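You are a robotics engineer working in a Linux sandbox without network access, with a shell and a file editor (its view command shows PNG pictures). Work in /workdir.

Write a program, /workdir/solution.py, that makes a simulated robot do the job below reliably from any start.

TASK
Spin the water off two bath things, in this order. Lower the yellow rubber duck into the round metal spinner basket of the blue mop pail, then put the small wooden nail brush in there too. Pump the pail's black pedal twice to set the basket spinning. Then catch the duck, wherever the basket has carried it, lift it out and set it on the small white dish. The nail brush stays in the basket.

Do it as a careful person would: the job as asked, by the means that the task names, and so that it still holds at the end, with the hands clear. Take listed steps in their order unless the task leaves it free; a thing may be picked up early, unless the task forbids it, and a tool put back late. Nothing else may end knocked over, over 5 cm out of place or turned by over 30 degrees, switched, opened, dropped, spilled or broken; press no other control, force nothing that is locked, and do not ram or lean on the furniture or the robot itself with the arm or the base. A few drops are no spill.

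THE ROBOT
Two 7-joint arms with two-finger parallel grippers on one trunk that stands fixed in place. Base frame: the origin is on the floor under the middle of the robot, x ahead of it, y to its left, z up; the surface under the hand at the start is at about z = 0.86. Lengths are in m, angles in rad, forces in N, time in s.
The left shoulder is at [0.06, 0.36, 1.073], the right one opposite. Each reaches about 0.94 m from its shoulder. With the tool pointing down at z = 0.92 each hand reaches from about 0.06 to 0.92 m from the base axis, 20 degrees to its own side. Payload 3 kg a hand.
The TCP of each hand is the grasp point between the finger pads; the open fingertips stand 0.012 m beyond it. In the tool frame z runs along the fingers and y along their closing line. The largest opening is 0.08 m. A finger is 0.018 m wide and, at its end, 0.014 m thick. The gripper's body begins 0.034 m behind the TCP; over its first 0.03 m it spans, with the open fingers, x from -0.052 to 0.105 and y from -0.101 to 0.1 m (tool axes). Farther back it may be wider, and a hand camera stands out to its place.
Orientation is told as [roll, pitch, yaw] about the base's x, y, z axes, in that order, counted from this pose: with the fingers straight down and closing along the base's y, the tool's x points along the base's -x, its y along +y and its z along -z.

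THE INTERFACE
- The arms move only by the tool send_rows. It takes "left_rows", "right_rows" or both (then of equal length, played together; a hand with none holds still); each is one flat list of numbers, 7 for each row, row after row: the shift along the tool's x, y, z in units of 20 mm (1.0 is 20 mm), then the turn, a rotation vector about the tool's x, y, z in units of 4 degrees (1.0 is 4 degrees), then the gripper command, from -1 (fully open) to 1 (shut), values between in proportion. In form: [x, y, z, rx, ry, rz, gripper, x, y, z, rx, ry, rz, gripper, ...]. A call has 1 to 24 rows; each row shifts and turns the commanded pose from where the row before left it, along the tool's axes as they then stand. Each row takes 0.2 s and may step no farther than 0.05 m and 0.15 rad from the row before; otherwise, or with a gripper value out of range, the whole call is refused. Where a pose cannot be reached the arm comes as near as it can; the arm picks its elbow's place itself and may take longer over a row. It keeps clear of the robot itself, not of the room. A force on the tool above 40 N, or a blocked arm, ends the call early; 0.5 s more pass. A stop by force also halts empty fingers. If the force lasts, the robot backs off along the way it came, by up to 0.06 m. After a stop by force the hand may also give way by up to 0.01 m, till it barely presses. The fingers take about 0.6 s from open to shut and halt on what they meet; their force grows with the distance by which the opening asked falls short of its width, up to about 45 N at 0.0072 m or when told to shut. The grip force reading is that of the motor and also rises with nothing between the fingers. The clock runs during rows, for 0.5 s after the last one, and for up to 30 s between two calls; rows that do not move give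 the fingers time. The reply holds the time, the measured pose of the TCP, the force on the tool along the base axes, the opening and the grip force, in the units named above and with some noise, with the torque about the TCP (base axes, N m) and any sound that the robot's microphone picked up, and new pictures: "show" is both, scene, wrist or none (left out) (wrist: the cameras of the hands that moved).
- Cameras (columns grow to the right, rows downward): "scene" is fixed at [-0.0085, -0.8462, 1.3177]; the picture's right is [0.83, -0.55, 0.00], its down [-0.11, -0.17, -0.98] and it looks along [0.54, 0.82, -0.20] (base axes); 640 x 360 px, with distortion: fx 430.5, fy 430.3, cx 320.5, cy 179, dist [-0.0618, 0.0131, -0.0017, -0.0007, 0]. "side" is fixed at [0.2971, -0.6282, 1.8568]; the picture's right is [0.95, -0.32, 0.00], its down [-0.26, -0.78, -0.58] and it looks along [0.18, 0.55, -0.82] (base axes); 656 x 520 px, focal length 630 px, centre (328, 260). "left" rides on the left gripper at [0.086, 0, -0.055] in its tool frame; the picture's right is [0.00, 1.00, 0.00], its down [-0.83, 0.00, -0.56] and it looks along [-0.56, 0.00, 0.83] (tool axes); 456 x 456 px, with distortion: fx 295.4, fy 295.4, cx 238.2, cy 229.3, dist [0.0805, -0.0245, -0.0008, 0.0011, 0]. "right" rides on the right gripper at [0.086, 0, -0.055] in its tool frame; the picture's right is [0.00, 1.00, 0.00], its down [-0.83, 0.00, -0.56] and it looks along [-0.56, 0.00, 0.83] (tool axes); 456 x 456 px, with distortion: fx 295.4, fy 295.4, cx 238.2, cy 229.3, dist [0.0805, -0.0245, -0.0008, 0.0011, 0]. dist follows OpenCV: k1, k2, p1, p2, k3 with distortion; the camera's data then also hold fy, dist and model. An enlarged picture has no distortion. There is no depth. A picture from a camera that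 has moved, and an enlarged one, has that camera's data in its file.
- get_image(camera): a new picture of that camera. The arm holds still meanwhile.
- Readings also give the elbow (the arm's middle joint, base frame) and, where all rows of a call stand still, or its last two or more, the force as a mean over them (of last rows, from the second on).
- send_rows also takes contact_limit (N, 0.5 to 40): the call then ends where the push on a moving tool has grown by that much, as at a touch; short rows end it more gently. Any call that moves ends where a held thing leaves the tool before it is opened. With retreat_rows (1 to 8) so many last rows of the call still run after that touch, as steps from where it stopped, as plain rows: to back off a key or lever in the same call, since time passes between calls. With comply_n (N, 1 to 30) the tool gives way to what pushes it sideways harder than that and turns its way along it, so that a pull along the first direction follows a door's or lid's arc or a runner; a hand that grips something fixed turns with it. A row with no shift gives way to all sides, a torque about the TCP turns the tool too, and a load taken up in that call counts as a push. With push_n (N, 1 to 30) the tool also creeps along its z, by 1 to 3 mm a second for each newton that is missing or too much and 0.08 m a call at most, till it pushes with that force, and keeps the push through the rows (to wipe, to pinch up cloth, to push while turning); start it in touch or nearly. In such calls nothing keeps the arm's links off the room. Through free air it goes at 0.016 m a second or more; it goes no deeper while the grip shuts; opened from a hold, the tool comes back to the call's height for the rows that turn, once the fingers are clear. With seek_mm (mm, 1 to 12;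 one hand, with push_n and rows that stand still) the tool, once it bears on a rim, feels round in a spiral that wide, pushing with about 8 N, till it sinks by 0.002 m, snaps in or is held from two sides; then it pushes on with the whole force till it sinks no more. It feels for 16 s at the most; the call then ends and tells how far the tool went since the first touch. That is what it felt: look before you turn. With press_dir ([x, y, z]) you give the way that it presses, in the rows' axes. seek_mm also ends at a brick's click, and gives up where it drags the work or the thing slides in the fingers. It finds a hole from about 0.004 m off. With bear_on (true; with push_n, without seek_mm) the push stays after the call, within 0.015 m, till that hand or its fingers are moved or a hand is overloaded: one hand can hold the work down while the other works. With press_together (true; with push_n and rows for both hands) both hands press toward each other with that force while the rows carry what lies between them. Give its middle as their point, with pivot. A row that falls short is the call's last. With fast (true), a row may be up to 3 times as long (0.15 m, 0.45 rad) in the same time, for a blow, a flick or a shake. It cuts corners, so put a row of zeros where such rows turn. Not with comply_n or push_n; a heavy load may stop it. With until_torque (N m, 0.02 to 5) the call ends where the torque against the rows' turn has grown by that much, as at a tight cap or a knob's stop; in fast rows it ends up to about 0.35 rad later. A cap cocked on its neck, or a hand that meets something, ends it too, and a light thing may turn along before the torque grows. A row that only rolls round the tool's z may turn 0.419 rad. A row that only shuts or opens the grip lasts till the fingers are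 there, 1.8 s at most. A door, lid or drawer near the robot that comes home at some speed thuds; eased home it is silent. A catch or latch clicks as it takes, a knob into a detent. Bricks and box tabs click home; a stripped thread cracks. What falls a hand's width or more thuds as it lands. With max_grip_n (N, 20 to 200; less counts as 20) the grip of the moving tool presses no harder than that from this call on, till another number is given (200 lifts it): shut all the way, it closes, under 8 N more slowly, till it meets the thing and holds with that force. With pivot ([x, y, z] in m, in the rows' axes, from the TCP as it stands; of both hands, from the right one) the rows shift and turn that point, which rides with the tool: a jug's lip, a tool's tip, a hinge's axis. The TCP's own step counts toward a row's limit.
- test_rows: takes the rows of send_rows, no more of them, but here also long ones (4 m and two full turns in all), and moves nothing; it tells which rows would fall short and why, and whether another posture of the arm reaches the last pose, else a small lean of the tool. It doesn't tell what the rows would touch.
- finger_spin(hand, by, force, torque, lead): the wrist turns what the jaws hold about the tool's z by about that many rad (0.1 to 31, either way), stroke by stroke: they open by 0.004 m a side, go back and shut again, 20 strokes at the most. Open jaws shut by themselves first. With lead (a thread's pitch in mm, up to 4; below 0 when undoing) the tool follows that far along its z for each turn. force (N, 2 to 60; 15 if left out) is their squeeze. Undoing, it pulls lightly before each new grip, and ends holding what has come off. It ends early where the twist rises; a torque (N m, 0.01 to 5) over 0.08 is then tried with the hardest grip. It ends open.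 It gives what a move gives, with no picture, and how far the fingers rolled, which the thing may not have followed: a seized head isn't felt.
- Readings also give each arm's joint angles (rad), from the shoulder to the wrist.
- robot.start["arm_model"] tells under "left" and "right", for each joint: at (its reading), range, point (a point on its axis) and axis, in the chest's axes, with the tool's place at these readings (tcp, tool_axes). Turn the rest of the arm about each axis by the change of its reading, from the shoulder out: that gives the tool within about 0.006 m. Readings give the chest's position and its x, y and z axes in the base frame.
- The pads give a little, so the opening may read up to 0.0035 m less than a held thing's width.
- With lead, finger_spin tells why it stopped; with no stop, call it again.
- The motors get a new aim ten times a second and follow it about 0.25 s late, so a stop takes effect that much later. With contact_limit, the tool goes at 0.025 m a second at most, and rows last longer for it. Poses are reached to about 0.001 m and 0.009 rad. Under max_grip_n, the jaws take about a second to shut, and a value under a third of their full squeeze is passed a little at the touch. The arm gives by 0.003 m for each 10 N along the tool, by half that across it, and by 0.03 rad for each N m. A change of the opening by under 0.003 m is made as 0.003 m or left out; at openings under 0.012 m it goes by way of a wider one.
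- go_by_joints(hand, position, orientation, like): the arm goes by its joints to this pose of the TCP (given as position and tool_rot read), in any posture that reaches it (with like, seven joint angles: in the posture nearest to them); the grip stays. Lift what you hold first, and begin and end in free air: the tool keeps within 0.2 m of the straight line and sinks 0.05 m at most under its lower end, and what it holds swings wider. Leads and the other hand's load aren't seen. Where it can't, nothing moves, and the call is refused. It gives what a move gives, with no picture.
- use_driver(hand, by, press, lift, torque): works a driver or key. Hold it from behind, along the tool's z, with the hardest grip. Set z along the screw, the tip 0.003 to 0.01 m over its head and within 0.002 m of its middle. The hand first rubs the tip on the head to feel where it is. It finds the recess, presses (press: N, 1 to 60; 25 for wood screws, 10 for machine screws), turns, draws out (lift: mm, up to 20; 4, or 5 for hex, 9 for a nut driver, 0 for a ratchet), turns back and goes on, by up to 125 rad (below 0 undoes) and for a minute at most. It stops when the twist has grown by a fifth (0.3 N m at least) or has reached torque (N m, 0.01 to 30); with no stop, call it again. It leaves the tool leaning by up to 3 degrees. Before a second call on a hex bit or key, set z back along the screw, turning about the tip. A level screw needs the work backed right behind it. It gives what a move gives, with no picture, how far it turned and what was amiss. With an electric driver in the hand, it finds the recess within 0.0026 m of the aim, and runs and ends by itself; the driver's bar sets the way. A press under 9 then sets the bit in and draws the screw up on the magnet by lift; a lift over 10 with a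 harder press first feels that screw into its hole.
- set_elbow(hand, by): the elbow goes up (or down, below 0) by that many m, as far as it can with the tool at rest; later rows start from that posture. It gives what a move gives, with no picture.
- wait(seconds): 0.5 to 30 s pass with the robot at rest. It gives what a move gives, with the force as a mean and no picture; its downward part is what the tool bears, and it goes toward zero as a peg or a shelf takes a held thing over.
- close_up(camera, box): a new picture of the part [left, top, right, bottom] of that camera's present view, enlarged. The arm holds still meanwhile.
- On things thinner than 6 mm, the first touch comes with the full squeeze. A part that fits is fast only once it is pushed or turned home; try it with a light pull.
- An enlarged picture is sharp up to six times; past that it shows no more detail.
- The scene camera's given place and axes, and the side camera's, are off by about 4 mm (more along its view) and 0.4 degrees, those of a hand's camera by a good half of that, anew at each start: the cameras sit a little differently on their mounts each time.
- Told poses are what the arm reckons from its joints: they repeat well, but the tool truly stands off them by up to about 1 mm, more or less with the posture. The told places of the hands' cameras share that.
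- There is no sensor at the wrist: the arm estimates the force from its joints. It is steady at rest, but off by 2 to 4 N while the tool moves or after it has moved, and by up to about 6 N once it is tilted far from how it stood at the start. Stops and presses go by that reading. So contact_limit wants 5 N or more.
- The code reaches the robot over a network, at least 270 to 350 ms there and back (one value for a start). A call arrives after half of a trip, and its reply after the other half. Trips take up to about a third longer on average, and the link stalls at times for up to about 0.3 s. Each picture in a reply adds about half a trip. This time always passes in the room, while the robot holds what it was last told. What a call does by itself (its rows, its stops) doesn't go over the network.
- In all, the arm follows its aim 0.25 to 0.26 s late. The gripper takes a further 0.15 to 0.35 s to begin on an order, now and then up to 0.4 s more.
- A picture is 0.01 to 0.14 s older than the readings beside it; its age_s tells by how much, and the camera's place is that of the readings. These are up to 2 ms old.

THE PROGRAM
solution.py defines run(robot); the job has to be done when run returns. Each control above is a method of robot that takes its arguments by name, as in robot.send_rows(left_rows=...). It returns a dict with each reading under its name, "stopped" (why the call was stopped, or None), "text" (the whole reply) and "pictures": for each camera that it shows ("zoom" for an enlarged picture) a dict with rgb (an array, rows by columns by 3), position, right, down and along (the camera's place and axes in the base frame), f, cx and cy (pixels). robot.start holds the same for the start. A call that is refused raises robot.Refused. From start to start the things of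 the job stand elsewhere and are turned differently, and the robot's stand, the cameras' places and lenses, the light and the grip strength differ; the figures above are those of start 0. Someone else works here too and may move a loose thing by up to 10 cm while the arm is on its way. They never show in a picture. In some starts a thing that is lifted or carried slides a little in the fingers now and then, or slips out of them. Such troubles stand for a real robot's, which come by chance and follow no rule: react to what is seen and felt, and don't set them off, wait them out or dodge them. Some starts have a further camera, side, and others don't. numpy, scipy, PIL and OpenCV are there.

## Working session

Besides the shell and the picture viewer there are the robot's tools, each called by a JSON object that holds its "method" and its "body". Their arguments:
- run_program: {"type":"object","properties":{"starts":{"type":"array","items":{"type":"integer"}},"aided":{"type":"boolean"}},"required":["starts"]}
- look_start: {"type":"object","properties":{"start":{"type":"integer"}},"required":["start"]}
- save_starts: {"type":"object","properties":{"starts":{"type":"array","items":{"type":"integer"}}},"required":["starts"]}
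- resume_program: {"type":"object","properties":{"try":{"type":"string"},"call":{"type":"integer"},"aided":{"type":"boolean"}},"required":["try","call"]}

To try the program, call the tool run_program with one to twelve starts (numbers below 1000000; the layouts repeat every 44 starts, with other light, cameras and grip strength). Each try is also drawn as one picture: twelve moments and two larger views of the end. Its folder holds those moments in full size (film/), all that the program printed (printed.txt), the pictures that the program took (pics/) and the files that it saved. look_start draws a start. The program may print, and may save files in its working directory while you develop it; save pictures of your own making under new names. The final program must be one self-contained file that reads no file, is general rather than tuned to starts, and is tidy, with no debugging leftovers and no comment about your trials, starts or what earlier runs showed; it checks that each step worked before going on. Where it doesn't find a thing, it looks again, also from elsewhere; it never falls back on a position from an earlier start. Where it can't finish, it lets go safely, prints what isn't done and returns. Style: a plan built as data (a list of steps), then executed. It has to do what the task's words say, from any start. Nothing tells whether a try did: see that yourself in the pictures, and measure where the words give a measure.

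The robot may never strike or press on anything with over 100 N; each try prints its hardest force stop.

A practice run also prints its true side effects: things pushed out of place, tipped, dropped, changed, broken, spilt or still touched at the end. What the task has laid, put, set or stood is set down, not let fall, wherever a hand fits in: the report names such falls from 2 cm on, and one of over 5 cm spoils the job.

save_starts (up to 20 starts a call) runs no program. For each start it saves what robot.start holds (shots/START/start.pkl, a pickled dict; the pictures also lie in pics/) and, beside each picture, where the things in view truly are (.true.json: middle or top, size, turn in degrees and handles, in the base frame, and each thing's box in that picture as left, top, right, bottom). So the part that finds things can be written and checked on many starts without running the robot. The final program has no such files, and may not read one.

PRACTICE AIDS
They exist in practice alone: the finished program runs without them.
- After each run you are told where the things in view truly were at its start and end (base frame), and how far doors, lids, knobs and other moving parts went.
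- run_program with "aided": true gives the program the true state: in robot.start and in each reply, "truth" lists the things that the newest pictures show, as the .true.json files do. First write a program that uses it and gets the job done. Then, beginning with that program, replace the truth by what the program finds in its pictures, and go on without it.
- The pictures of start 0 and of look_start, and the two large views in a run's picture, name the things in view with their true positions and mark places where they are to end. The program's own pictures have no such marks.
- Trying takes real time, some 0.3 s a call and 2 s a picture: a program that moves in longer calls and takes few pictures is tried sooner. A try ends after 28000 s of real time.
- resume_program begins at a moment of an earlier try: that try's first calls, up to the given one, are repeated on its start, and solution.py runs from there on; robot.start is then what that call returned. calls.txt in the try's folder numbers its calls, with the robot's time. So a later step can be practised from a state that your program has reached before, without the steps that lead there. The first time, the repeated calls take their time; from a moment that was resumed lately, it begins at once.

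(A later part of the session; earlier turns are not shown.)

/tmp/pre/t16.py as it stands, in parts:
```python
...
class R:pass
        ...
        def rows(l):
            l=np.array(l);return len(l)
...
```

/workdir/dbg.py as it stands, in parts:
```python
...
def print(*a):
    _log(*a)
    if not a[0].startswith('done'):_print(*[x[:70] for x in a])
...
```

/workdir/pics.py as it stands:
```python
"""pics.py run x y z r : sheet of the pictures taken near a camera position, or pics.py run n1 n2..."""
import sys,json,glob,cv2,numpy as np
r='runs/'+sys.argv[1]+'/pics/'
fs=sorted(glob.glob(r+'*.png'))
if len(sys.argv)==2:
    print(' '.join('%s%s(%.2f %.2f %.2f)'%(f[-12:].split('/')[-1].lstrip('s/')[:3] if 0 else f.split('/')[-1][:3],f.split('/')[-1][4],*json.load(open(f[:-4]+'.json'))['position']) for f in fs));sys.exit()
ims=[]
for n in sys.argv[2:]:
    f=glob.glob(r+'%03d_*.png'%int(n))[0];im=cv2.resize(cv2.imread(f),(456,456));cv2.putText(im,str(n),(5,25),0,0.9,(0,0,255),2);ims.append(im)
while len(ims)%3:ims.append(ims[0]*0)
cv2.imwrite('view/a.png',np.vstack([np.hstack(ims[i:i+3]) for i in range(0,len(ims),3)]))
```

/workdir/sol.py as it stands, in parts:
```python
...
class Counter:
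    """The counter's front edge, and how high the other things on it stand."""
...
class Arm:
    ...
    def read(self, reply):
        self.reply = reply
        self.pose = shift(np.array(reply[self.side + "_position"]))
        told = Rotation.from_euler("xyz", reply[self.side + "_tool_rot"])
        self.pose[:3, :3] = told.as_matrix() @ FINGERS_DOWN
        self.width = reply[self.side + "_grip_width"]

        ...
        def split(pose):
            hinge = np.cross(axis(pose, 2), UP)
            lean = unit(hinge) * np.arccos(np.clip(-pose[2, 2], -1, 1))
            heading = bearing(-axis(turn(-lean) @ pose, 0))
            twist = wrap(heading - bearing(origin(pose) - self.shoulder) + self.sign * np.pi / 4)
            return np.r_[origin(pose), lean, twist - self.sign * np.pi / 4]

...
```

View /workdir/view/a.png

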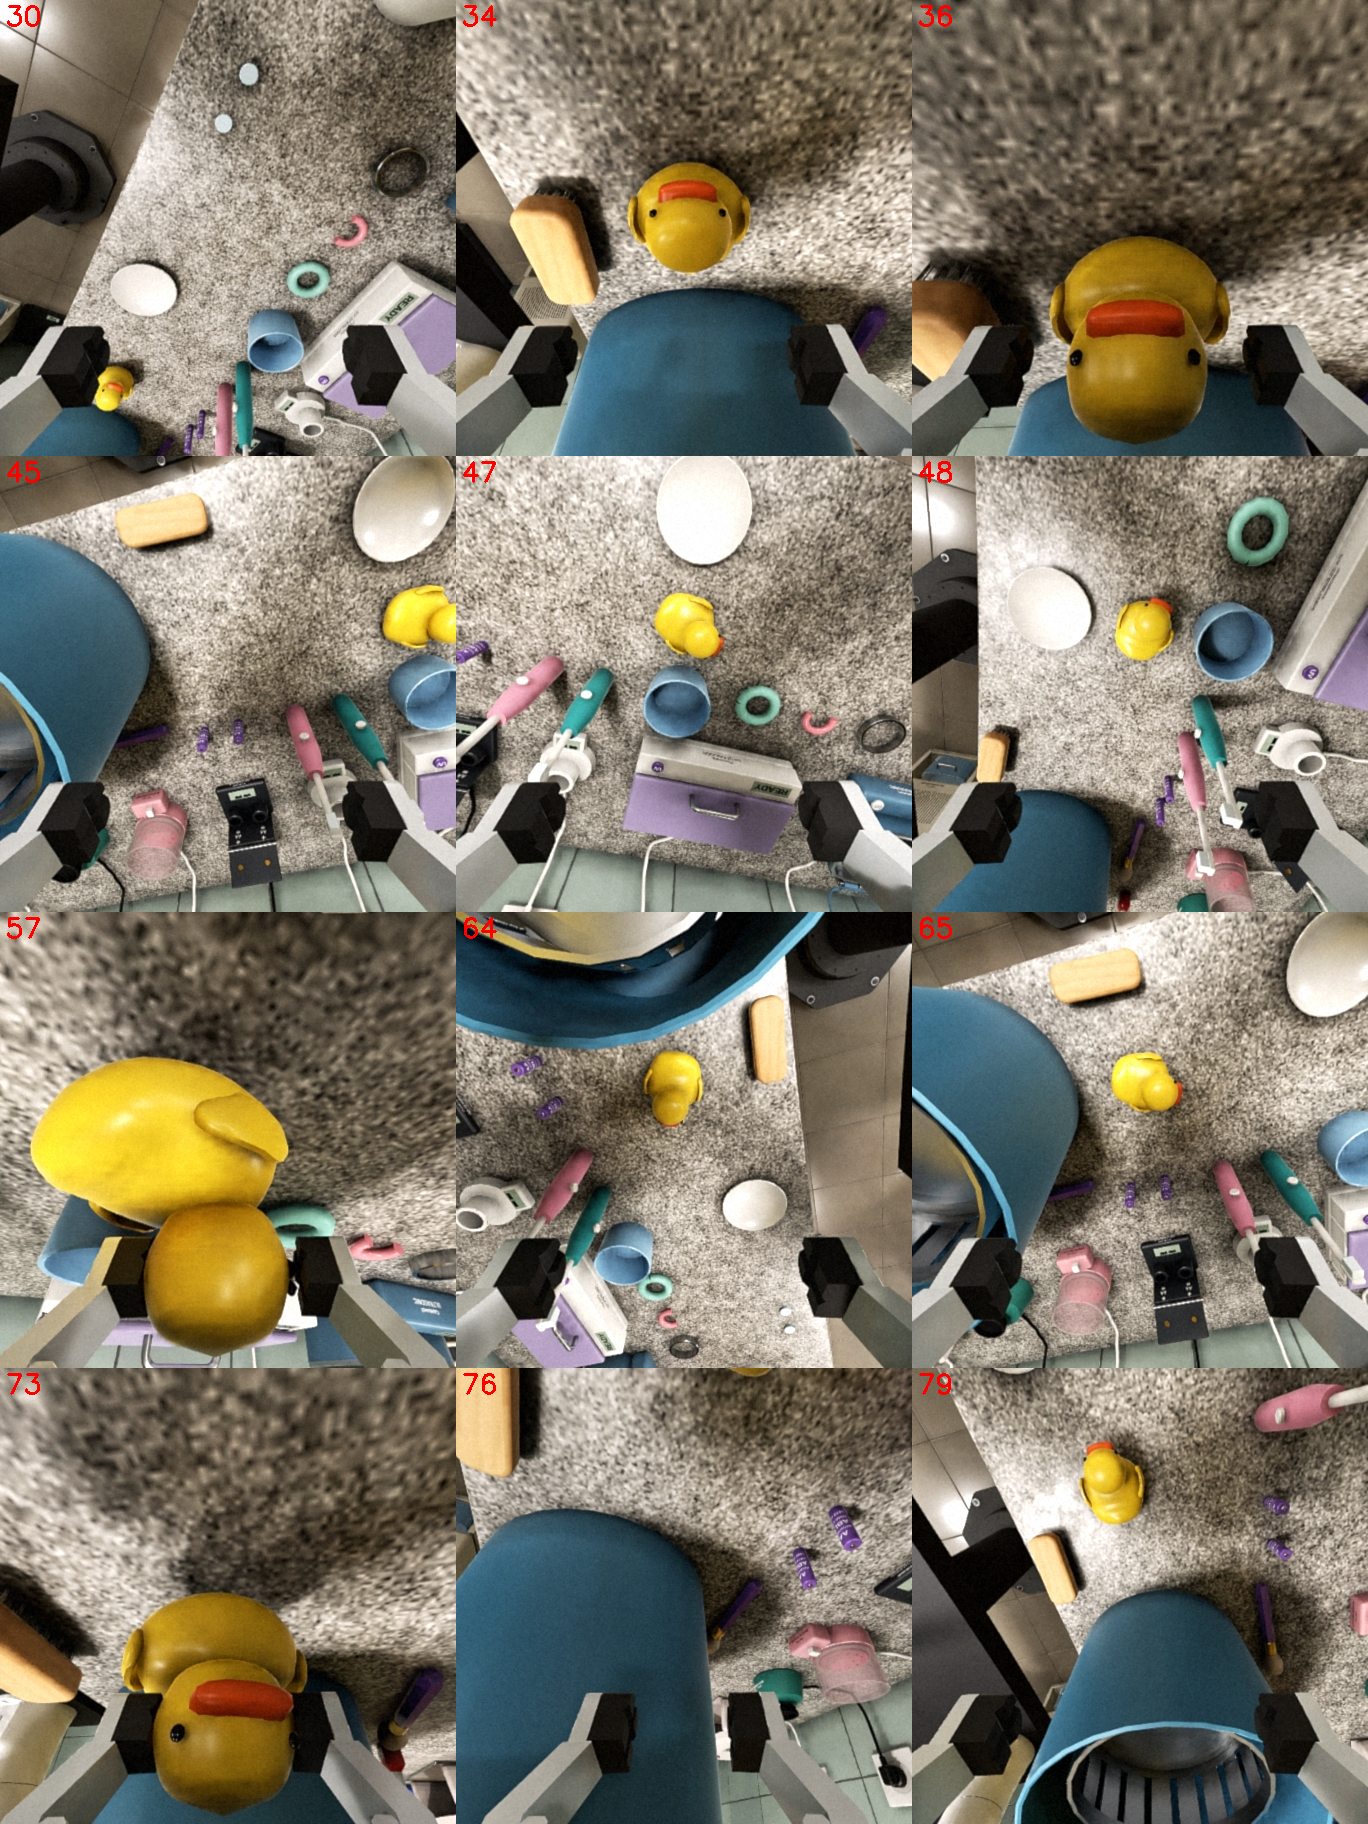

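```bash
cd /workdir && python3 - <<'E'
import glob,collections,re
c=collections.Counter();per=collections.Counter();rows=[]
for f in sorted(glob.glob('runs/0[3-5]*_start*/printed.txt')):
    t=open(f).read()
    run=int(f.split('/')[1][:3])
    if run<40: continue
    d=len(re.findall(r'duck slipped|duck[^\n]*held thing|held thing[^\n]*duck',t));b=len(re.findall(r'brush slipped|brush into[^\n]*held thing',t))
    c[(d,b)]+=1
    if d+b>=2: rows.append((f.split('/')[1],d,b))
print(sorted(c.items()));print(rows)
E
for d in runs/055_start*; do echo $d $(grep -c "pedal didn't\|didn't turn" $d/printed.txt); done; python3 pics.py 055_start310 39 41 57 73 88 103
```

```text
[((0, 0), 67), ((0, 1), 7), ((0, 2), 2), ((0, 3), 1), ((1, 0), 12), ((1, 1), 4), ((1, 2), 2), ((2, 0), 3), ((4, 0), 1)]
[('040_start24', 2, 0), ('042_start29', 0, 2), ('044_start115', 0, 2), ('044_start121', 1, 1), ('044_start148', 1, 2), ('048_start130', 1, 1), ('049_start137', 1, 2), ('049_start138', 0, 3), ('049_start139', 2, 0), ('049_start140', 1, 1), ('052_start249', 1, 1), ('055_start310', 4, 0), ('055_start366', 2, 0)]
runs/055_start293 0
runs/055_start300 0
runs/055_start305 0
runs/055_start310 0
runs/055_start315 0
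runs/055_start320 0
runs/055_start326 0
runs/055_start331 0
runs/055_start339 0
runs/055_start346 0
runs/055_start357 0
runs/055_start366 0
```

View /workdir/view/a.png

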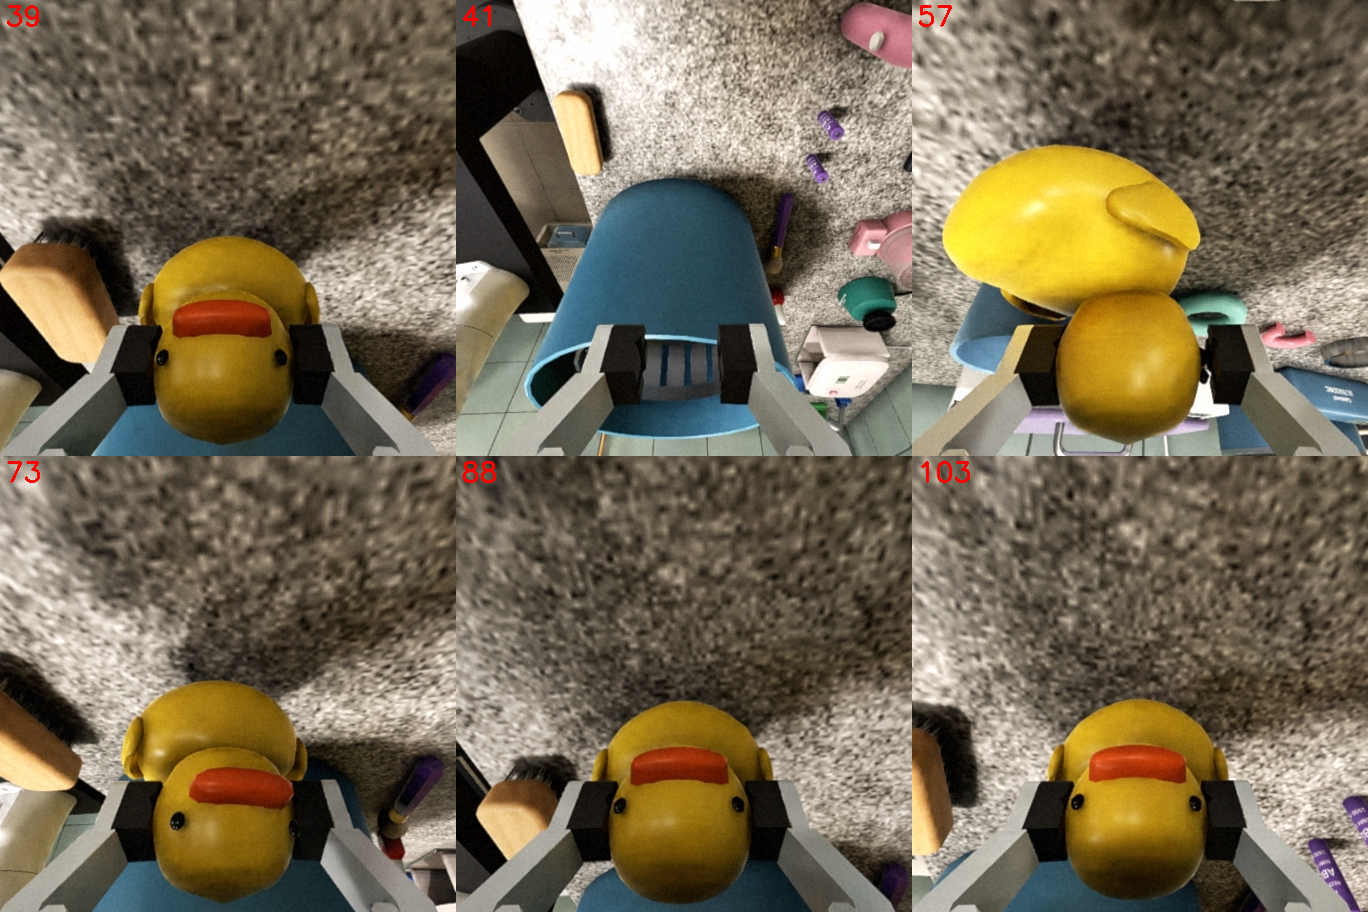

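```bash
cd /workdir && md5sum solution.py final_055.py && grep -n "^import\|^from" solution.py; grep -n -i "open(\|pickle\|truth\|imwrite\|np.load\|np.save\|debug\|trial\|earlier run\|start [0-9]" solution.py; grep -n "print(" solution.py; grep -n "^\s*# " solution.py | cut -c1-130 | head -90; sed -n 1,25p solution.py
```

```text
5ae51323aed1249a5f3c4bc9726676d4  solution.py
5ae51323aed1249a5f3c4bc9726676d4  final_055.py
8:from contextlib import contextmanager
9:from dataclasses import dataclass
10:from functools import cached_property
11:from itertools import product
12:from typing import Callable
14:import cv2
15:import numpy as np
16:from scipy import ndimage
17:from scipy.optimize import least_squares
18:from scipy.spatial.distance import cdist
19:from scipy.spatial.transform import Rotation
1854:            print(f"{step.what}: {setback}; trying again")
1864:            print(f"done: {step.what}")
1866:            print(f"stopped: {failure}")
1868:                print(f"not done: {left.what}")
1872:                print(f"not done: {PLAN[-1].what} ({trouble})")
47:# ---------------------------------------------------------------------------- geometry
151:# ------------------------------------------------------------------------------ shapes
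291:# ---------------------------------------------------------------------------- pictures
339:    # Ratios of the channels tell wood from yellow in light and shade alike.
346:    # The pedal is glossy: it looks dark, or grey and smooth where it mirrors a lamp.
478:# ------------------------------------------------------------------------------- scene
539:            # What isn't bare and runs into the front edge is the drop beyond it, not a thing.
647:        # A seventh unknown takes up how much light and blur swell or shrink the outline.
760:        # Behind the pail no hand could press it, and other dark things stand there.
766:# -------------------------------------------------------------------------------- arms
768:# Balls that cover a finger and the hand, in the tool's frame.
779:# Balls along the forearm: distance back from the wrist, offset toward the other arm, radius.
836:        # With the wrist straight, the forearm may roll any way.
971:# ---------------------------------------------------------------------------- planning
1034:    # Askew, the finger behind a lying duck's head comes down on its back.
1055:    # Askew on its rounded end, the jaws would squeeze the brush out.
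1079:        # A duck that has toppled is stood up on the counter: let go well aslant, it rocks upright.
1137:        # Thin things can escape the map, and the back of the counter is where things stand.
1226:        # The hand does its turning over the basket, which would catch the load.
1314:            # Tail to the wall: the spin leaves its head near the middle, and the brush has room.
1322:            # One that still lies is best stood up next if its head is toward the robot.
1451:# --------------------------------------------------------------------------------- job
1478:    # Moving.
1525:    # Looking.
1577:        # What wasn't seen before has to show clearly, unless it does so nowhere.
1588:                # Reflections in the basket blur the outlines of what lies there.
1605:    # Carrying things.
1626:            # Down there the hand's own shadow leaves too little to see.
1716:        # A dish that the thing hides is taken to be where it was seen just before.
1723:    # Pumping.
1764:                # After a stop by force the hand gives way, and the pedal comes up with it.
1796:    # Beginning and end.
"""Spin the water off a rubber duck and a nail brush in the basket of a mop pail.

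The job is the list PLAN at the end of this file. Things are found by fitting their outlines
to the pictures of the hand cameras, and every grip and set-down is picked from many
candidates by reach and free room. Lengths are in m and angles in rad; a pose is a 4 x 4
matrix in the base frame, and most helpers take whole stacks of poses.
"""
from contextlib import contextmanager
from dataclasses import dataclass
from functools import cached_property
from itertools import product
from typing import Callable

import cv2
import numpy as np
from scipy import ndimage
from scipy.optimize import least_squares
from scipy.spatial.distance import cdist
from scipy.spatial.transform import Rotation

AHEAD, LEFT, UP = np.eye(3)
FLAT = AHEAD + LEFT

COUNTER = 0.86
BASKET_FLOOR = COUNTER + 0.118
```

{"method": "run_program", "body": {"starts": [440,443,449,456,460,462,467,473,477,479,482,483]}}

```text
start 440: the program ran to its end; ended at 435 s after 111 calls; force stops 0; side effects: none; picture: runs/056_start440/film.png
truly, at the start (base frame, m): rubber duck middle [0.445, 0.009, 0.898], turned 42.0 degrees; mop spinner basket top [0.53, -0.2, 0.978], turned 1.0 degrees; nail brush middle [0.465, 0.137, 0.877], turned -25.0 degrees; mop pail pedal middle [0.53, -0.417, 0.956], turned to -0.0 degrees (shut 0.0, open 42.0); tablet dish middle [0.58, 0.383, 0.867], turned -99.0 degrees; mop spinner basket middle [0.53, -0.2, 1.001], turned to 1.3 degrees (shut 0.0, open 360.0); toothbrush button middle [0.708, 0.17, 0.945], slid to -0.0 (shut 0.0, open 0.004); toothbrush button middle [0.708, 0.1, 0.945], slid to -0.0 (shut 0.0, open 0.004)
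truly, at the end (base frame, m): rubber duck middle [0.583, 0.383, 0.902], turned -152.0 degrees; mop spinner basket top [0.529, -0.2, 0.978], turned -154.0 degrees; nail brush middle [0.504, -0.243, 0.995], turned -113.0 degrees; mop pail pedal middle [0.531, -0.417, 0.956], turned to -0.0 degrees (shut 0.0, open 42.0); tablet dish middle [0.58, 0.383, 0.867], turned -99.0 degrees; water jug middle [0.555, 0.77, 0.93], turned 180.0 degrees
truly, parts that move: mop pail pedal turns from 0 (shut) to 42 (open) degrees: -0 at the start, -0 to 39.8 on the way, -0 at the end; mop spinner basket turns from 0 (shut) to 360 (open) degrees: 1.3 at the start, 1.1 to 1521.4 on the way, 1521.4 at the end; toothbrush button slides from 0 (shut) to 4 (open) mm: -0 at the start, -0 to -0 on the way, -0 at the end; brush washer switch slides from 0 (shut) to 14 (open) mm: 0 at the start, 0 to 0 on the way, 0 at the end; steriliser start button slides from 0 (shut) to 4 (open) mm: -0 at the start, -0 to -0 on the way, -0 at the end; steriliser lid turns from 0 (shut) to 100 (open) degrees: -0 at the start, -0 to -0 on the way, -0 at the end; nail polish drawer slides from 0 (shut) to 370 (open) mm: 0 at the start, 0 to 0 on the way, 0 at the end; battery drawer slides from 0 (shut) to 370 (open) mm: 0 at the start, 0 to 0 on the way, 0 at the end
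done: find the things
done: lower the duck into the basket
put the brush into the basket: the brush is no longer where it was; trying again
done: put the brush into the basket
done: pump the pedal twice and let the basket spin
done: set the duck on the dish
done: leave the brush in the basket
done: take the hands away

start 443: the program ran to its end; ended at 453 s after 121 calls; force stops 0; side effects: rubber duck on the floor; picture: runs/056_start443/film.png
truly, at the start (base frame, m): rubber duck middle [0.73, 0.174, 0.898], turned -90.0 degrees; mop spinner basket top [0.73, -0.15, 0.978], turned 1.0 degrees; nail brush middle [0.634, 0.257, 0.877], turned 47.0 degrees; mop pail pedal middle [0.73, -0.367, 0.956], turned to -0.0 degrees (shut 0.0, open 42.0); tablet dish middle [0.731, 0.41, 0.867], turned -71.0 degrees; mop spinner basket middle [0.73, -0.15, 1.001], turned to 1.3 degrees (shut 0.0, open 360.0)
truly, at the end (base frame, m): rubber duck middle [0.483, -0.353, 0.038], turned -109.0 degrees; mop spinner basket top [0.73, -0.15, 0.978], turned 68.0 degrees; nail brush middle [0.794, -0.175, 0.995], turned 69.0 degrees; mop pail pedal middle [0.731, -0.367, 0.956], turned to -0.0 degrees (shut 0.0, open 42.0); tablet dish middle [0.731, 0.41, 0.867], turned -71.0 degrees
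truly, parts that move: mop pail pedal turns from 0 (shut) to 42 (open) degrees: -0 at the start, -0 to 40.7 on the way, -0 at the end; mop spinner basket turns from 0 (shut) to 360 (open) degrees: 1.3 at the start, 1.3 to 4027.6 on the way, 4027.6 at the end; toothbrush button slides from 0 (shut) to 4 (open) mm: -0 at the start, -0 to -0 on the way, -0 at the end; steriliser start button slides from 0 (shut) to 4 (open) mm: -0 at the start, -0 to -0 on the way, -0 at the end; nail polish drawer slides from 0 (shut) to 370 (open) mm: 0 at the start, 0 to 0 on the way, 0 at the end; brush washer switch slides from 0 (shut) to 14 (open) mm: 0 at the start, 0 to 0 on the way, 0 at the end; battery drawer slides from 0 (shut) to 370 (open) mm: 0 at the start, 0 to 0 on the way, 0 at the end; brush washer disc turns from 0 (shut) to 360 (open) degrees: -0 at the start, -0 to -0 on the way, -0 at the end
done: find the things
done: lower the duck into the basket
put the brush into the basket: the brush is no longer where it was; trying again
done: put the brush into the basket
done: pump the pedal twice and let the basket spin
set the duck on the dish: the duck slipped out of the fingers; trying again
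stopped: the duck was not found
not done: set the duck on the dish
not done: leave the brush in the basket

start 449: the program ran to its end; ended at 494 s after 130 calls; force stops 0; side effects: none; picture: runs/056_start449/film.png
truly, at the start (base frame, m): rubber duck middle [0.784, 0.109, 0.898], turned 158.0 degrees; mop spinner basket top [0.73, -0.15, 0.978], turned 1.0 degrees; nail brush middle [0.718, 0.34, 0.877], turned 10.0 degrees; mop pail pedal middle [0.73, -0.367, 0.956], turned to -0.0 degrees (shut 0.0, open 42.0); tablet dish middle [0.716, 0.484, 0.867], turned -62.0 degrees
truly, at the end (base frame, m): rubber duck middle [0.717, 0.487, 0.902], turned 60.0 degrees; nail brush middle [0.799, -0.126, 0.995], turned 107.0 degrees; tablet dish middle [0.716, 0.484, 0.867], turned -62.0 degrees
truly, parts that move: mop pail pedal turns from 0 (shut) to 42 (open) degrees: -0 at the start, -0 to 41.3 on the way, -0 at the end; mop spinner basket turns from 0 (shut) to 360 (open) degrees: 1.3 at the start, 1.3 to 4275.3 on the way, 4275.2 at the end; toothbrush button slides from 0 (shut) to 4 (open) mm: -0 at the start, -0 to -0 on the way, -0 at the end; steriliser start button slides from 0 (shut) to 4 (open) mm: -0 at the start, -0 to -0 on the way, -0 at the end; ultrasonic start button slides from 0 (shut) to 4 (open) mm: -0 at the start, -0 to -0 on the way, -0 at the end; mop spinner basket turns from 0 (shut) to 360 (open) degrees: 1.3 at the start, 1.3 to 4275.2 on the way, 4275.2 at the end; charger contact bridge turns from 0 (shut) to 115 (open) degrees: 115 at the start, 115 to 115 on the way, 115 at the end; nail polish drawer slides from 0 (shut) to 370 (open) mm: 0 at the start, 0 to 0 on the way, 0 at the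 end
done: find the things
done: lower the duck into the basket
done: put the brush into the basket
done: pump the pedal twice and let the basket spin
done: set the duck on the dish
done: leave the brush in the basket
done: take the hands away

start 456: the program ran to its end; ended at 369 s after 97 calls; force stops 0; side effects: none; picture: runs/056_start456/film.png
truly, at the start (base frame, m): rubber duck middle [0.459, 0.214, 0.898], turned 120.0 degrees; mop spinner basket top [0.43, -0.1, 0.978], turned 1.0 degrees; nail brush middle [0.403, 0.104, 0.877], turned 148.0 degrees; mop pail pedal middle [0.43, -0.317, 0.956], turned to -0.0 degrees (shut 0.0, open 42.0); tablet dish middle [0.477, 0.434, 0.867], turned 74.0 degrees; toothbrush button middle [0.608, 0.27, 0.945], slid to -0.0 (shut 0.0, open 0.004); toothbrush button middle [0.608, 0.2, 0.945], slid to -0.0 (shut 0.0, open 0.004); electric toothbrush middle [0.625, 0.27, 0.966], turned -90.0 degrees; electric toothbrush middle [0.625, 0.2, 0.966], turned -90.0 degrees; mop spinner basket middle [0.43, -0.1, 1.001], turned to 1.3 degrees (shut 0.0, open 360.0); eye drops bottle middle [0.966, 0.271, 1.312], turned -64.0 degrees; deodorant bottle middle [0.966, 0.354, 1.312], turned -110.0 degrees; steriliser start button middle [0.716, 0.375, 0.923], slid to -0.0 (shut 0.0, open 0.004); toner bottle middle [0.966, 0.428, 1.312], turned 24.0 degrees; retainer cup middle [0.62, 0.38, 0.888], turned -90.0 degrees; iodine bottle middle [0.966, 0.501, 1.312], turned -81.0 degrees
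truly, at the end (base frame, m): rubber duck middle [0.478, 0.433, 0.902], turned -134.0 degrees; mop spinner basket top [0.43, -0.1, 0.978], turned 109.0 degrees; nail brush middle [0.358, -0.088, 0.995], turned -102.0 degrees; mop pail pedal middle [0.431, -0.317, 0.956], turned to -0.0 degrees (shut 0.0, open 42.0); tablet dish middle [0.477, 0.434, 0.867], turned 74.0 degrees; cleaning tablet middle [0.38, 0.64, 0.863], turned -90.0 degrees; small jug middle [0.448, -0.743, 0.908], turned -150.0 degrees; cleaning tablet middle [0.38, 0.7, 0.863], turned -90.0 degrees; monday lid middle [0.415, -0.812, 0.88], turned to -0.0 degrees (shut 0.0, open 110.0); water jug middle [0.455, 0.87, 0.93], turned 180.0 degrees
truly, parts that move: mop pail pedal turns from 0 (shut) to 42 (open) degrees: -0 at the start, -0 to 39.8 on the way, -0 at the end; toothbrush button slides from 0 (shut) to 4 (open) mm: -0 at the start, -0 to -0 on the way, -0 at the end; mop spinner basket turns from 0 (shut) to 360 (open) degrees: 1.3 at the start, 1.3 to 3708.4 on the way, 3708.4 at the end; steriliser start button slides from 0 (shut) to 4 (open) mm: -0 at the start, -0 to -0 on the way, -0 at the end; brush washer switch slides from 0 (shut) to 14 (open) mm: 0 at the start, 0 to 0 on the way, 0 at the end; monday lid turns from 0 (shut) to 110 (open) degrees: -0 at the start, -0 to -0 on the way, -0 at the end; steriliser lid turns from 0 (shut) to 100 (open) degrees: -0 at the start, -0 to -0 on the way, -0 at the end; nail polish drawer slides from 0 (shut) to 370 (open) mm: 0 at the start, 0 to 0 on the way, 0 at the end
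done: find the things
done: lower the duck into the basket
done: put the brush into the basket
done: pump the pedal twice and let the basket spin
done: set the duck on the dish
done: leave the brush in the basket
done: take the hands away

start 460: the program ran to its end; ended at 365 s after 93 calls; force stops 0; side effects: none; picture: runs/056_start460/film.png
truly, at the start (base frame, m): rubber duck middle [0.737, 0.179, 0.898], turned 149.0 degrees; mop spinner basket top [0.68, -0.05, 0.978], turned 1.0 degrees; nail brush middle [0.614, 0.193, 0.877], turned 65.0 degrees; mop pail pedal middle [0.68, -0.267, 0.956], turned to -0.0 degrees (shut 0.0, open 42.0); tablet dish middle [0.646, 0.599, 0.867], turned -45.0 degrees; mop spinner basket middle [0.68, -0.05, 1.001], turned to 1.3 degrees (shut 0.0, open 360.0); spin mop pail middle [0.68, -0.06, 0.98], turned 0.0 degrees
truly, at the end (base frame, m): rubber duck middle [0.647, 0.593, 0.902], turned 84.0 degrees; mop spinner basket top [0.679, -0.05, 0.978], turned 52.0 degrees; nail brush middle [0.638, -0.077, 0.995], turned 41.0 degrees; mop pail pedal middle [0.681, -0.267, 0.956], turned to -0.0 degrees (shut 0.0, open 42.0); tablet dish middle [0.646, 0.599, 0.867], turned -45.0 degrees; foot file middle [0.23, -1.004, 1.088], turned 180.0 degrees
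truly, parts that move: mop pail pedal turns from 0 (shut) to 42 (open) degrees: -0 at the start, -0 to 38.9 on the way, -0 at the end; mop spinner basket turns from 0 (shut) to 360 (open) degrees: 1.3 at the start, 1.3 to 1589.7 on the way, 1589.7 at the end; toothbrush button slides from 0 (shut) to 4 (open) mm: -0 at the start, -0 to -0 on the way, -0 at the end; brush washer switch slides from 0 (shut) to 14 (open) mm: 0 at the start, 0 to 0 on the way, 0 at the end; ultrasonic start button slides from 0 (shut) to 4 (open) mm: -0 at the start, -0 to -0 on the way, -0 at the end; steriliser start button slides from 0 (shut) to 4 (open) mm: -0 at the start, -0 to -0 on the way, -0 at the end; charger contact bridge turns from 0 (shut) to 115 (open) degrees: 115 at the start, 115 to 115 on the way, 115 at the end; nail polish drawer slides from 0 (shut) to 370 (open) mm: 0 at the start, 0 to 0 on the way, 0 at the end
done: find the things
lower the duck into the basket: the duck slipped out of the fingers; trying again
done: lower the duck into the basket
done: put the brush into the basket
done: pump the pedal twice and let the basket spin
done: set the duck on the dish
done: leave the brush in the basket
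done: take the hands away

start 462: the program ran to its end; ended at 551 s after 141 calls; force stops 0; side effects: none; picture: runs/056_start462/film.png
truly, at the start (base frame, m): rubber duck middle [0.552, 0.052, 0.898], turned 84.0 degrees; mop spinner basket top [0.48, -0.15, 0.978], turned 1.0 degrees; nail brush middle [0.378, 0.29, 0.877], turned -88.0 degrees; mop pail pedal middle [0.48, -0.367, 0.956], turned to -0.0 degrees (shut 0.0, open 42.0); tablet dish middle [0.497, 0.331, 0.867], turned -73.0 degrees; mop spinner basket middle [0.48, -0.15, 1.001], turned to 1.3 degrees (shut 0.0, open 360.0); toothbrush button middle [0.658, 0.22, 0.945], slid to -0.0 (shut 0.0, open 0.004); electric toothbrush middle [0.675, 0.22, 0.966], turned -90.0 degrees; toothbrush button middle [0.658, 0.15, 0.945], slid to -0.0 (shut 0.0, open 0.004); electric toothbrush middle [0.675, 0.15, 0.966], turned -90.0 degrees; spin mop pail middle [0.48, -0.16, 0.98], turned 0.0 degrees; steriliser start button middle [0.766, 0.325, 0.923], slid to -0.0 (shut 0.0, open 0.004); retainer cup middle [0.67, 0.33, 0.888], turned -90.0 degrees; teething ring middle [0.66, 0.45, 0.868], turned -90.0 degrees
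truly, at the end (base frame, m): rubber duck middle [0.497, 0.331, 0.902], turned 1.0 degrees; mop spinner basket top [0.48, -0.15, 0.978], turned -161.0 degrees; nail brush middle [0.438, -0.122, 0.995], turned -25.0 degrees; mop pail pedal middle [0.481, -0.367, 0.956], turned to -0.0 degrees (shut 0.0, open 42.0); tablet dish middle [0.497, 0.33, 0.867], turned -73.0 degrees; cleaning tablet middle [0.43, 0.59, 0.863], turned -90.0 degrees; cleaning tablet middle [0.43, 0.65, 0.863], turned -90.0 degrees; small jug middle [0.498, -0.793, 0.908], turned -150.0 degrees; water jug middle [0.505, 0.82, 0.93], turned 180.0 degrees
truly, parts that move: mop pail pedal turns from 0 (shut) to 42 (open) degrees: -0 at the start, -0 to 40.2 on the way, -0 at the end; mop spinner basket turns from 0 (shut) to 360 (open) degrees: 1.3 at the start, -2.7 to 3818.6 on the way, 3798.9 at the end; toothbrush button slides from 0 (shut) to 4 (open) mm: -0 at the start, -0 to -0 on the way, -0 at the end; steriliser start button slides from 0 (shut) to 4 (open) mm: -0 at the start, -0 to -0 on the way, -0 at the end; brush washer switch slides from 0 (shut) to 14 (open) mm: 0 at the start, 0 to 0 on the way, 0 at the end; charger contact bridge turns from 0 (shut) to 115 (open) degrees: 115 at the start, 115 to 115 on the way, 115 at the end; nail polish drawer slides from 0 (shut) to 370 (open) mm: 0 at the start, 0 to 0 on the way, 0 at the end; battery drawer slides from 0 (shut) to 370 (open) mm: 0 at the start, 0 to 0 on the way, 0 at the end
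done: find the things
done: lower the duck into the basket
put the brush into the basket: the hand met something on its way down; trying again
done: put the brush into the basket
done: pump the pedal twice and let the basket spin
set the duck on the dish: the duck is no longer where it was; trying again
set the duck on the dish: the duck slipped out of the fingers; trying again
done: set the duck on the dish
done: leave the brush in the basket
done: take the hands away

start 467: the program ran to its end; ended at 405 s after 105 calls; force stops 0; side effects: none; picture: runs/056_start467/film.png
truly, at the start (base frame, m): rubber duck middle [0.526, 0.211, 0.898], turned -19.0 degrees; mop spinner basket top [0.48, -0.15, 0.978], turned 1.0 degrees; nail brush middle [0.417, 0.309, 0.877], turned 124.0 degrees; mop pail pedal middle [0.48, -0.367, 0.956], turned to -0.0 degrees (shut 0.0, open 42.0); tablet dish middle [0.472, 0.453, 0.867], turned 159.0 degrees; mop spinner basket middle [0.48, -0.15, 1.001], turned to 1.3 degrees (shut 0.0, open 360.0); spin mop pail middle [0.48, -0.16, 0.98], turned 0.0 degrees; toothbrush button middle [0.658, 0.22, 0.945], slid to -0.0 (shut 0.0, open 0.004); toothbrush button middle [0.658, 0.15, 0.945], slid to -0.0 (shut 0.0, open 0.004); electric toothbrush middle [0.675, 0.22, 0.966], turned -90.0 degrees; electric toothbrush middle [0.675, 0.15, 0.966], turned -90.0 degrees
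truly, at the end (base frame, m): rubber duck middle [0.47, 0.455, 0.902], turned -62.0 degrees; mop spinner basket top [0.48, -0.15, 0.978], turned -103.0 degrees; nail brush middle [0.434, -0.176, 0.995], turned -141.0 degrees; mop pail pedal middle [0.481, -0.367, 0.956], turned to -0.0 degrees (shut 0.0, open 42.0); tablet dish middle [0.472, 0.453, 0.867], turned 159.0 degrees; cleaning tablet middle [0.43, 0.59, 0.863], turned -90.0 degrees; cleaning tablet middle [0.43, 0.65, 0.863], turned -90.0 degrees; small jug middle [0.498, -0.793, 0.908], turned -150.0 degrees; water jug middle [0.505, 0.82, 0.93], turned 180.0 degrees
truly, parts that move: mop pail pedal turns from 0 (shut) to 42 (open) degrees: -0 at the start, -0 to 40.9 on the way, -0 at the end; mop spinner basket turns from 0 (shut) to 360 (open) degrees: 1.3 at the start, 0.9 to 3856.5 on the way, 3856.5 at the end; toothbrush button slides from 0 (shut) to 4 (open) mm: -0 at the start, -0 to -0 on the way, -0 at the end; brush washer switch slides from 0 (shut) to 14 (open) mm: 0 at the start, 0 to 0 on the way, 0 at the end; steriliser start button slides from 0 (shut) to 4 (open) mm: -0 at the start, -0 to -0 on the way, -0 at the end; nail polish drawer slides from 0 (shut) to 370 (open) mm: 0 at the start, 0 to 0 on the way, 0 at the end; brush washer disc turns from 0 (shut) to 360 (open) degrees: -0 at the start, -0 to -0 on the way, -0 at the end; nail lamp button slides from 0 (shut) to 4 (open) mm: -0 at the start, -0 to -0 on the way, -0 at the end
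done: find the things
done: lower the duck into the basket
done: put the brush into the basket
done: pump the pedal twice and let the basket spin
done: set the duck on the dish
done: leave the brush in the basket
done: take the hands away

start 473: the program ran to its end; ended at 401 s after 103 calls; force stops 0; side effects: none; picture: runs/056_start473/film.png
truly, at the start (base frame, m): rubber duck middle [0.578, 0.117, 0.898], turned -180.0 degrees; mop spinner basket top [0.48, -0.15, 0.978], turned 1.0 degrees; nail brush middle [0.412, 0.092, 0.877], turned 100.0 degrees; mop pail pedal middle [0.48, -0.367, 0.956], turned to -0.0 degrees (shut 0.0, open 42.0); tablet dish middle [0.544, 0.277, 0.867], turned 2.0 degrees; mop spinner basket middle [0.48, -0.15, 1.001], turned to 1.3 degrees (shut 0.0, open 360.0); spin mop pail middle [0.48, -0.16, 0.98], turned 0.0 degrees; gel polish middle [0.67, -0.29, 0.895], turned -90.0 degrees; powder brush middle [0.65, -0.129, 0.875], turned -90.0 degrees
truly, at the end (base frame, m): rubber duck middle [0.544, 0.277, 0.902], turned -134.0 degrees; mop spinner basket top [0.479, -0.151, 0.978], turned 7.0 degrees; nail brush middle [0.509, -0.086, 0.995], turned -27.0 degrees; mop pail pedal middle [0.481, -0.367, 0.956], turned to -0.0 degrees (shut 0.0, open 42.0); tablet dish middle [0.544, 0.277, 0.867], turned 2.0 degrees; cleaning tablet middle [0.43, 0.59, 0.863], turned -90.0 degrees; cleaning tablet middle [0.43, 0.65, 0.863], turned -90.0 degrees; small jug middle [0.498, -0.793, 0.908], turned -150.0 degrees
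truly, parts that move: mop pail pedal turns from 0 (shut) to 42 (open) degrees: -0 at the start, -0 to 41.2 on the way, -0 at the end; mop spinner basket turns from 0 (shut) to 360 (open) degrees: 1.3 at the start, 1.3 to 1537.6 on the way, 1537.6 at the end; brush washer switch slides from 0 (shut) to 14 (open) mm: 0 at the start, 0 to 0 on the way, 0 at the end; toothbrush button slides from 0 (shut) to 4 (open) mm: -0 at the start, -0 to -0 on the way, -0 at the end; steriliser start button slides from 0 (shut) to 4 (open) mm: -0 at the start, -0 to -0 on the way, -0 at the end; charger contact bridge turns from 0 (shut) to 115 (open) degrees: 115 at the start, 115 to 115 on the way, 115 at the end; nail polish drawer slides from 0 (shut) to 370 (open) mm: 0 at the start, 0 to 0 on the way, 0 at the end; battery drawer slides from 0 (shut) to 370 (open) mm: 0 at the start, 0 to 0 on the way, 0 at the end
done: find the things
done: lower the duck into the basket
done: put the brush into the basket
done: pump the pedal twice and let the basket spin
done: set the duck on the dish
done: leave the brush in the basket
done: take the hands away

start 477: the program ran to its end; ended at 355 s after 95 calls; force stops 0; side effects: none; picture: runs/056_start477/film.png
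truly, at the start (base frame, m): rubber duck middle [0.447, 0.199, 0.898], turned 3.0 degrees; mop spinner basket top [0.53, -0.1, 0.978], turned 1.0 degrees; nail brush middle [0.511, 0.1, 0.877], turned 27.0 degrees; mop pail pedal middle [0.53, -0.317, 0.956], turned to -0.0 degrees (shut 0.0, open 42.0); tablet dish middle [0.519, 0.345, 0.867], turned 128.0 degrees; mop spinner basket middle [0.53, -0.1, 1.001], turned to 1.3 degrees (shut 0.0, open 360.0); spin mop pail middle [0.53, -0.11, 0.98], turned 0.0 degrees
truly, at the end (base frame, m): rubber duck middle [0.518, 0.344, 0.902], turned 90.0 degrees; mop spinner basket top [0.53, -0.1, 0.978], turned 135.0 degrees; nail brush middle [0.506, -0.053, 1.001], turned 120.0 degrees; mop pail pedal middle [0.53, -0.317, 0.956], turned to -0.0 degrees (shut 0.0, open 42.0); tablet dish middle [0.519, 0.345, 0.867], turned 128.0 degrees; cleaning tablet middle [0.48, 0.64, 0.863], turned -90.0 degrees; cleaning tablet middle [0.48, 0.7, 0.863], turned -90.0 degrees; small jug middle [0.548, -0.743, 0.908], turned -150.0 degrees
truly, parts that move: mop pail pedal turns from 0 (shut) to 42 (open) degrees: -0 at the start, -0 to 41.3 on the way, -0 at the end; mop spinner basket turns from 0 (shut) to 360 (open) degrees: 1.3 at the start, 1.2 to 4094.5 on the way, 4094.5 at the end; brush washer switch slides from 0 (shut) to 14 (open) mm: 0 at the start, 0 to 0 on the way, 0 at the end; toothbrush button slides from 0 (shut) to 4 (open) mm: -0 at the start, -0 to -0 on the way, -0 at the end; nail polish drawer slides from 0 (shut) to 370 (open) mm: 0 at the start, 0 to 0 on the way, 0 at the end; steriliser start button slides from 0 (shut) to 4 (open) mm: -0 at the start, -0 to -0 on the way, -0 at the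 end; battery drawer slides from 0 (shut) to 370 (open) mm: 0 at the start, 0 to 0 on the way, 0 at the end; brush washer disc turns from 0 (shut) to 360 (open) degrees: -0 at the start, -0 to -0 on the way, -0 at the end
done: find the things
done: lower the duck into the basket
done: put the brush into the basket
done: pump the pedal twice and let the basket spin
done: set the duck on the dish
done: leave the brush in the basket
done: take the hands away

start 479: the program ran to its end; ended at 470 s after 123 calls; force stops 0; side effects: none; picture: runs/056_start479/film.png
truly, at the start (base frame, m): rubber duck middle [0.782, 0.089, 0.898], turned 45.0 degrees; mop spinner basket top [0.68, -0.15, 0.978], turned 1.0 degrees; nail brush middle [0.669, 0.165, 0.877], turned 126.0 degrees; mop pail pedal middle [0.68, -0.367, 0.956], turned to -0.0 degrees (shut 0.0, open 42.0); tablet dish middle [0.727, 0.477, 0.867], turned -69.0 degrees; mop spinner basket middle [0.68, -0.15, 1.001], turned to 1.3 degrees (shut 0.0, open 360.0); spin mop pail middle [0.68, -0.16, 0.98], turned 0.0 degrees
truly, at the end (base frame, m): rubber duck middle [0.727, 0.477, 0.902], turned -93.0 degrees; mop spinner basket top [0.68, -0.15, 0.978], turned -115.0 degrees; nail brush middle [0.607, -0.14, 0.995], turned -100.0 degrees; mop pail pedal middle [0.681, -0.367, 0.956], turned to -0.0 degrees (shut 0.0, open 42.0); tablet dish middle [0.727, 0.477, 0.867], turned -69.0 degrees
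truly, parts that move: mop pail pedal turns from 0 (shut) to 42 (open) degrees: -0 at the start, -0 to 41.4 on the way, -0 at the end; mop spinner basket turns from 0 (shut) to 360 (open) degrees: 1.3 at the start, 1.2 to 4204.7 on the way, 4204.7 at the end; toothbrush button slides from 0 (shut) to 4 (open) mm: -0 at the start, -0 to -0 on the way, -0 at the end; steriliser start button slides from 0 (shut) to 4 (open) mm: -0 at the start, -0 to -0 on the way, -0 at the end; ultrasonic start button slides from 0 (shut) to 4 (open) mm: -0 at the start, -0 to -0 on the way, -0 at the end; charger contact bridge turns from 0 (shut) to 115 (open) degrees: 115 at the start, 115 to 115 on the way, 115 at the end; nail polish drawer slides from 0 (shut) to 370 (open) mm: 0 at the start, 0 to 0 on the way, 0 at the end; brush washer switch slides from 0 (shut) to 14 (open) mm: 0 at the start, 0 to 0 on the way, 0 at the end
done: find the things
done: lower the duck into the basket
done: put the brush into the basket
done: pump the pedal twice and let the basket spin
done: set the duck on the dish
done: leave the brush in the basket
done: take the hands away

start 482: the program ran to its end; ended at 533 s after 139 calls; force stops 0; side effects: none; picture: runs/056_start482/film.png
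truly, at the start (base frame, m): rubber duck middle [0.716, 0.118, 0.898], turned -159.0 degrees; mop spinner basket top [0.73, -0.15, 0.978], turned 1.0 degrees; nail brush middle [0.637, 0.33, 0.877], turned -53.0 degrees; mop pail pedal middle [0.73, -0.367, 0.956], turned to -0.0 degrees (shut 0.0, open 42.0); tablet dish middle [0.797, 0.366, 0.867], turned -78.0 degrees; mop spinner basket middle [0.73, -0.15, 1.001], turned to 1.3 degrees (shut 0.0, open 360.0)
truly, at the end (base frame, m): rubber duck middle [0.797, 0.365, 0.902], turned 163.0 degrees; mop spinner basket top [0.73, -0.15, 0.978], turned 129.0 degrees; nail brush middle [0.735, -0.098, 0.995], turned 78.0 degrees; mop pail pedal middle [0.731, -0.367, 0.956], turned to -0.0 degrees (shut 0.0, open 42.0); tablet dish middle [0.797, 0.366, 0.867], turned -78.0 degrees
truly, parts that move: mop pail pedal turns from 0 (shut) to 42 (open) degrees: -0 at the start, -0 to 41 on the way, -0 at the end; mop spinner basket turns from 0 (shut) to 360 (open) degrees: 1.3 at the start, 0.6 to 4088.9 on the way, 4088.9 at the end; toothbrush button slides from 0 (shut) to 4 (open) mm: -0 at the start, -0 to -0 on the way, -0 at the end; steriliser start button slides from 0 (shut) to 4 (open) mm: -0 at the start, -0 to -0 on the way, -0 at the end; steriliser lid turns from 0 (shut) to 100 (open) degrees: -0 at the start, -0 to -0 on the way, -0 at the end; nail polish drawer slides from 0 (shut) to 370 (open) mm: 0 at the start, 0 to 0 on the way, 0 at the end; brush washer switch slides from 0 (shut) to 14 (open) mm: 0 at the start, 0 to 0 on the way, 0 at the end; battery drawer slides from 0 (shut) to 370 (open) mm: 0 at the start, 0 to 0 on the way, 0 at the end
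done: find the things
done: lower the duck into the basket
put the brush into the basket: the brush is no longer where it was; trying again
done: put the brush into the basket
done: pump the pedal twice and let the basket spin
done: set the duck on the dish
done: leave the brush in the basket
done: take the hands away

start 483: the program ran to its end; ended at 414 s after 111 calls; force stops 0; side effects: none; picture: runs/056_start483/film.png
truly, at the start (base frame, m): rubber duck middle [0.751, 0.309, 0.898], turned 156.0 degrees; mop spinner basket top [0.73, -0.1, 0.978], turned 1.0 degrees; nail brush middle [0.64, 0.143, 0.877], turned -143.0 degrees; mop pail pedal middle [0.73, -0.317, 0.956], turned to -0.0 degrees (shut 0.0, open 42.0); tablet dish middle [0.675, 0.456, 0.867], turned 90.0 degrees; mop spinner basket middle [0.73, -0.1, 1.001], turned to 1.3 degrees (shut 0.0, open 360.0); spin mop pail middle [0.73, -0.11, 0.98], turned 0.0 degrees
truly, at the end (base frame, m): rubber duck middle [0.677, 0.457, 0.902], turned -151.0 degrees; mop spinner basket top [0.73, -0.1, 0.978], turned 150.0 degrees; nail brush middle [0.747, -0.03, 0.995], turned -17.0 degrees; tablet dish middle [0.675, 0.456, 0.867], turned 90.0 degrees
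truly, parts that move: mop pail pedal turns from 0 (shut) to 42 (open) degrees: -0 at the start, -0 to 40.3 on the way, -0 at the end; mop spinner basket turns from 0 (shut) to 360 (open) degrees: 1.3 at the start, 1.2 to 4109.8 on the way, 4109.8 at the end; toothbrush button slides from 0 (shut) to 4 (open) mm: -0 at the start, -0 to -0 on the way, -0 at the end; brush washer switch slides from 0 (shut) to 14 (open) mm: 0 at the start, 0 to 0 on the way, 0 at the end; steriliser start button slides from 0 (shut) to 4 (open) mm: -0 at the start, -0 to -0 on the way, -0 at the end; steriliser lid turns from 0 (shut) to 100 (open) degrees: -0 at the start, -0 to -0 on the way, -0 at the end; nail polish drawer slides from 0 (shut) to 370 (open) mm: 0 at the start, 0 to 0 on the way, 0 at the end; mop spinner basket turns from 0 (shut) to 360 (open) degrees: 1.3 at the start, 1.3 to 4099.5 on the way, 4099.5 at the end
done: find the things
done: lower the duck into the basket
done: put the brush into the basket
done: pump the pedal twice and let the basket spin
done: set the duck on the dish
done: leave the brush in the basket
done: take the hands away
```

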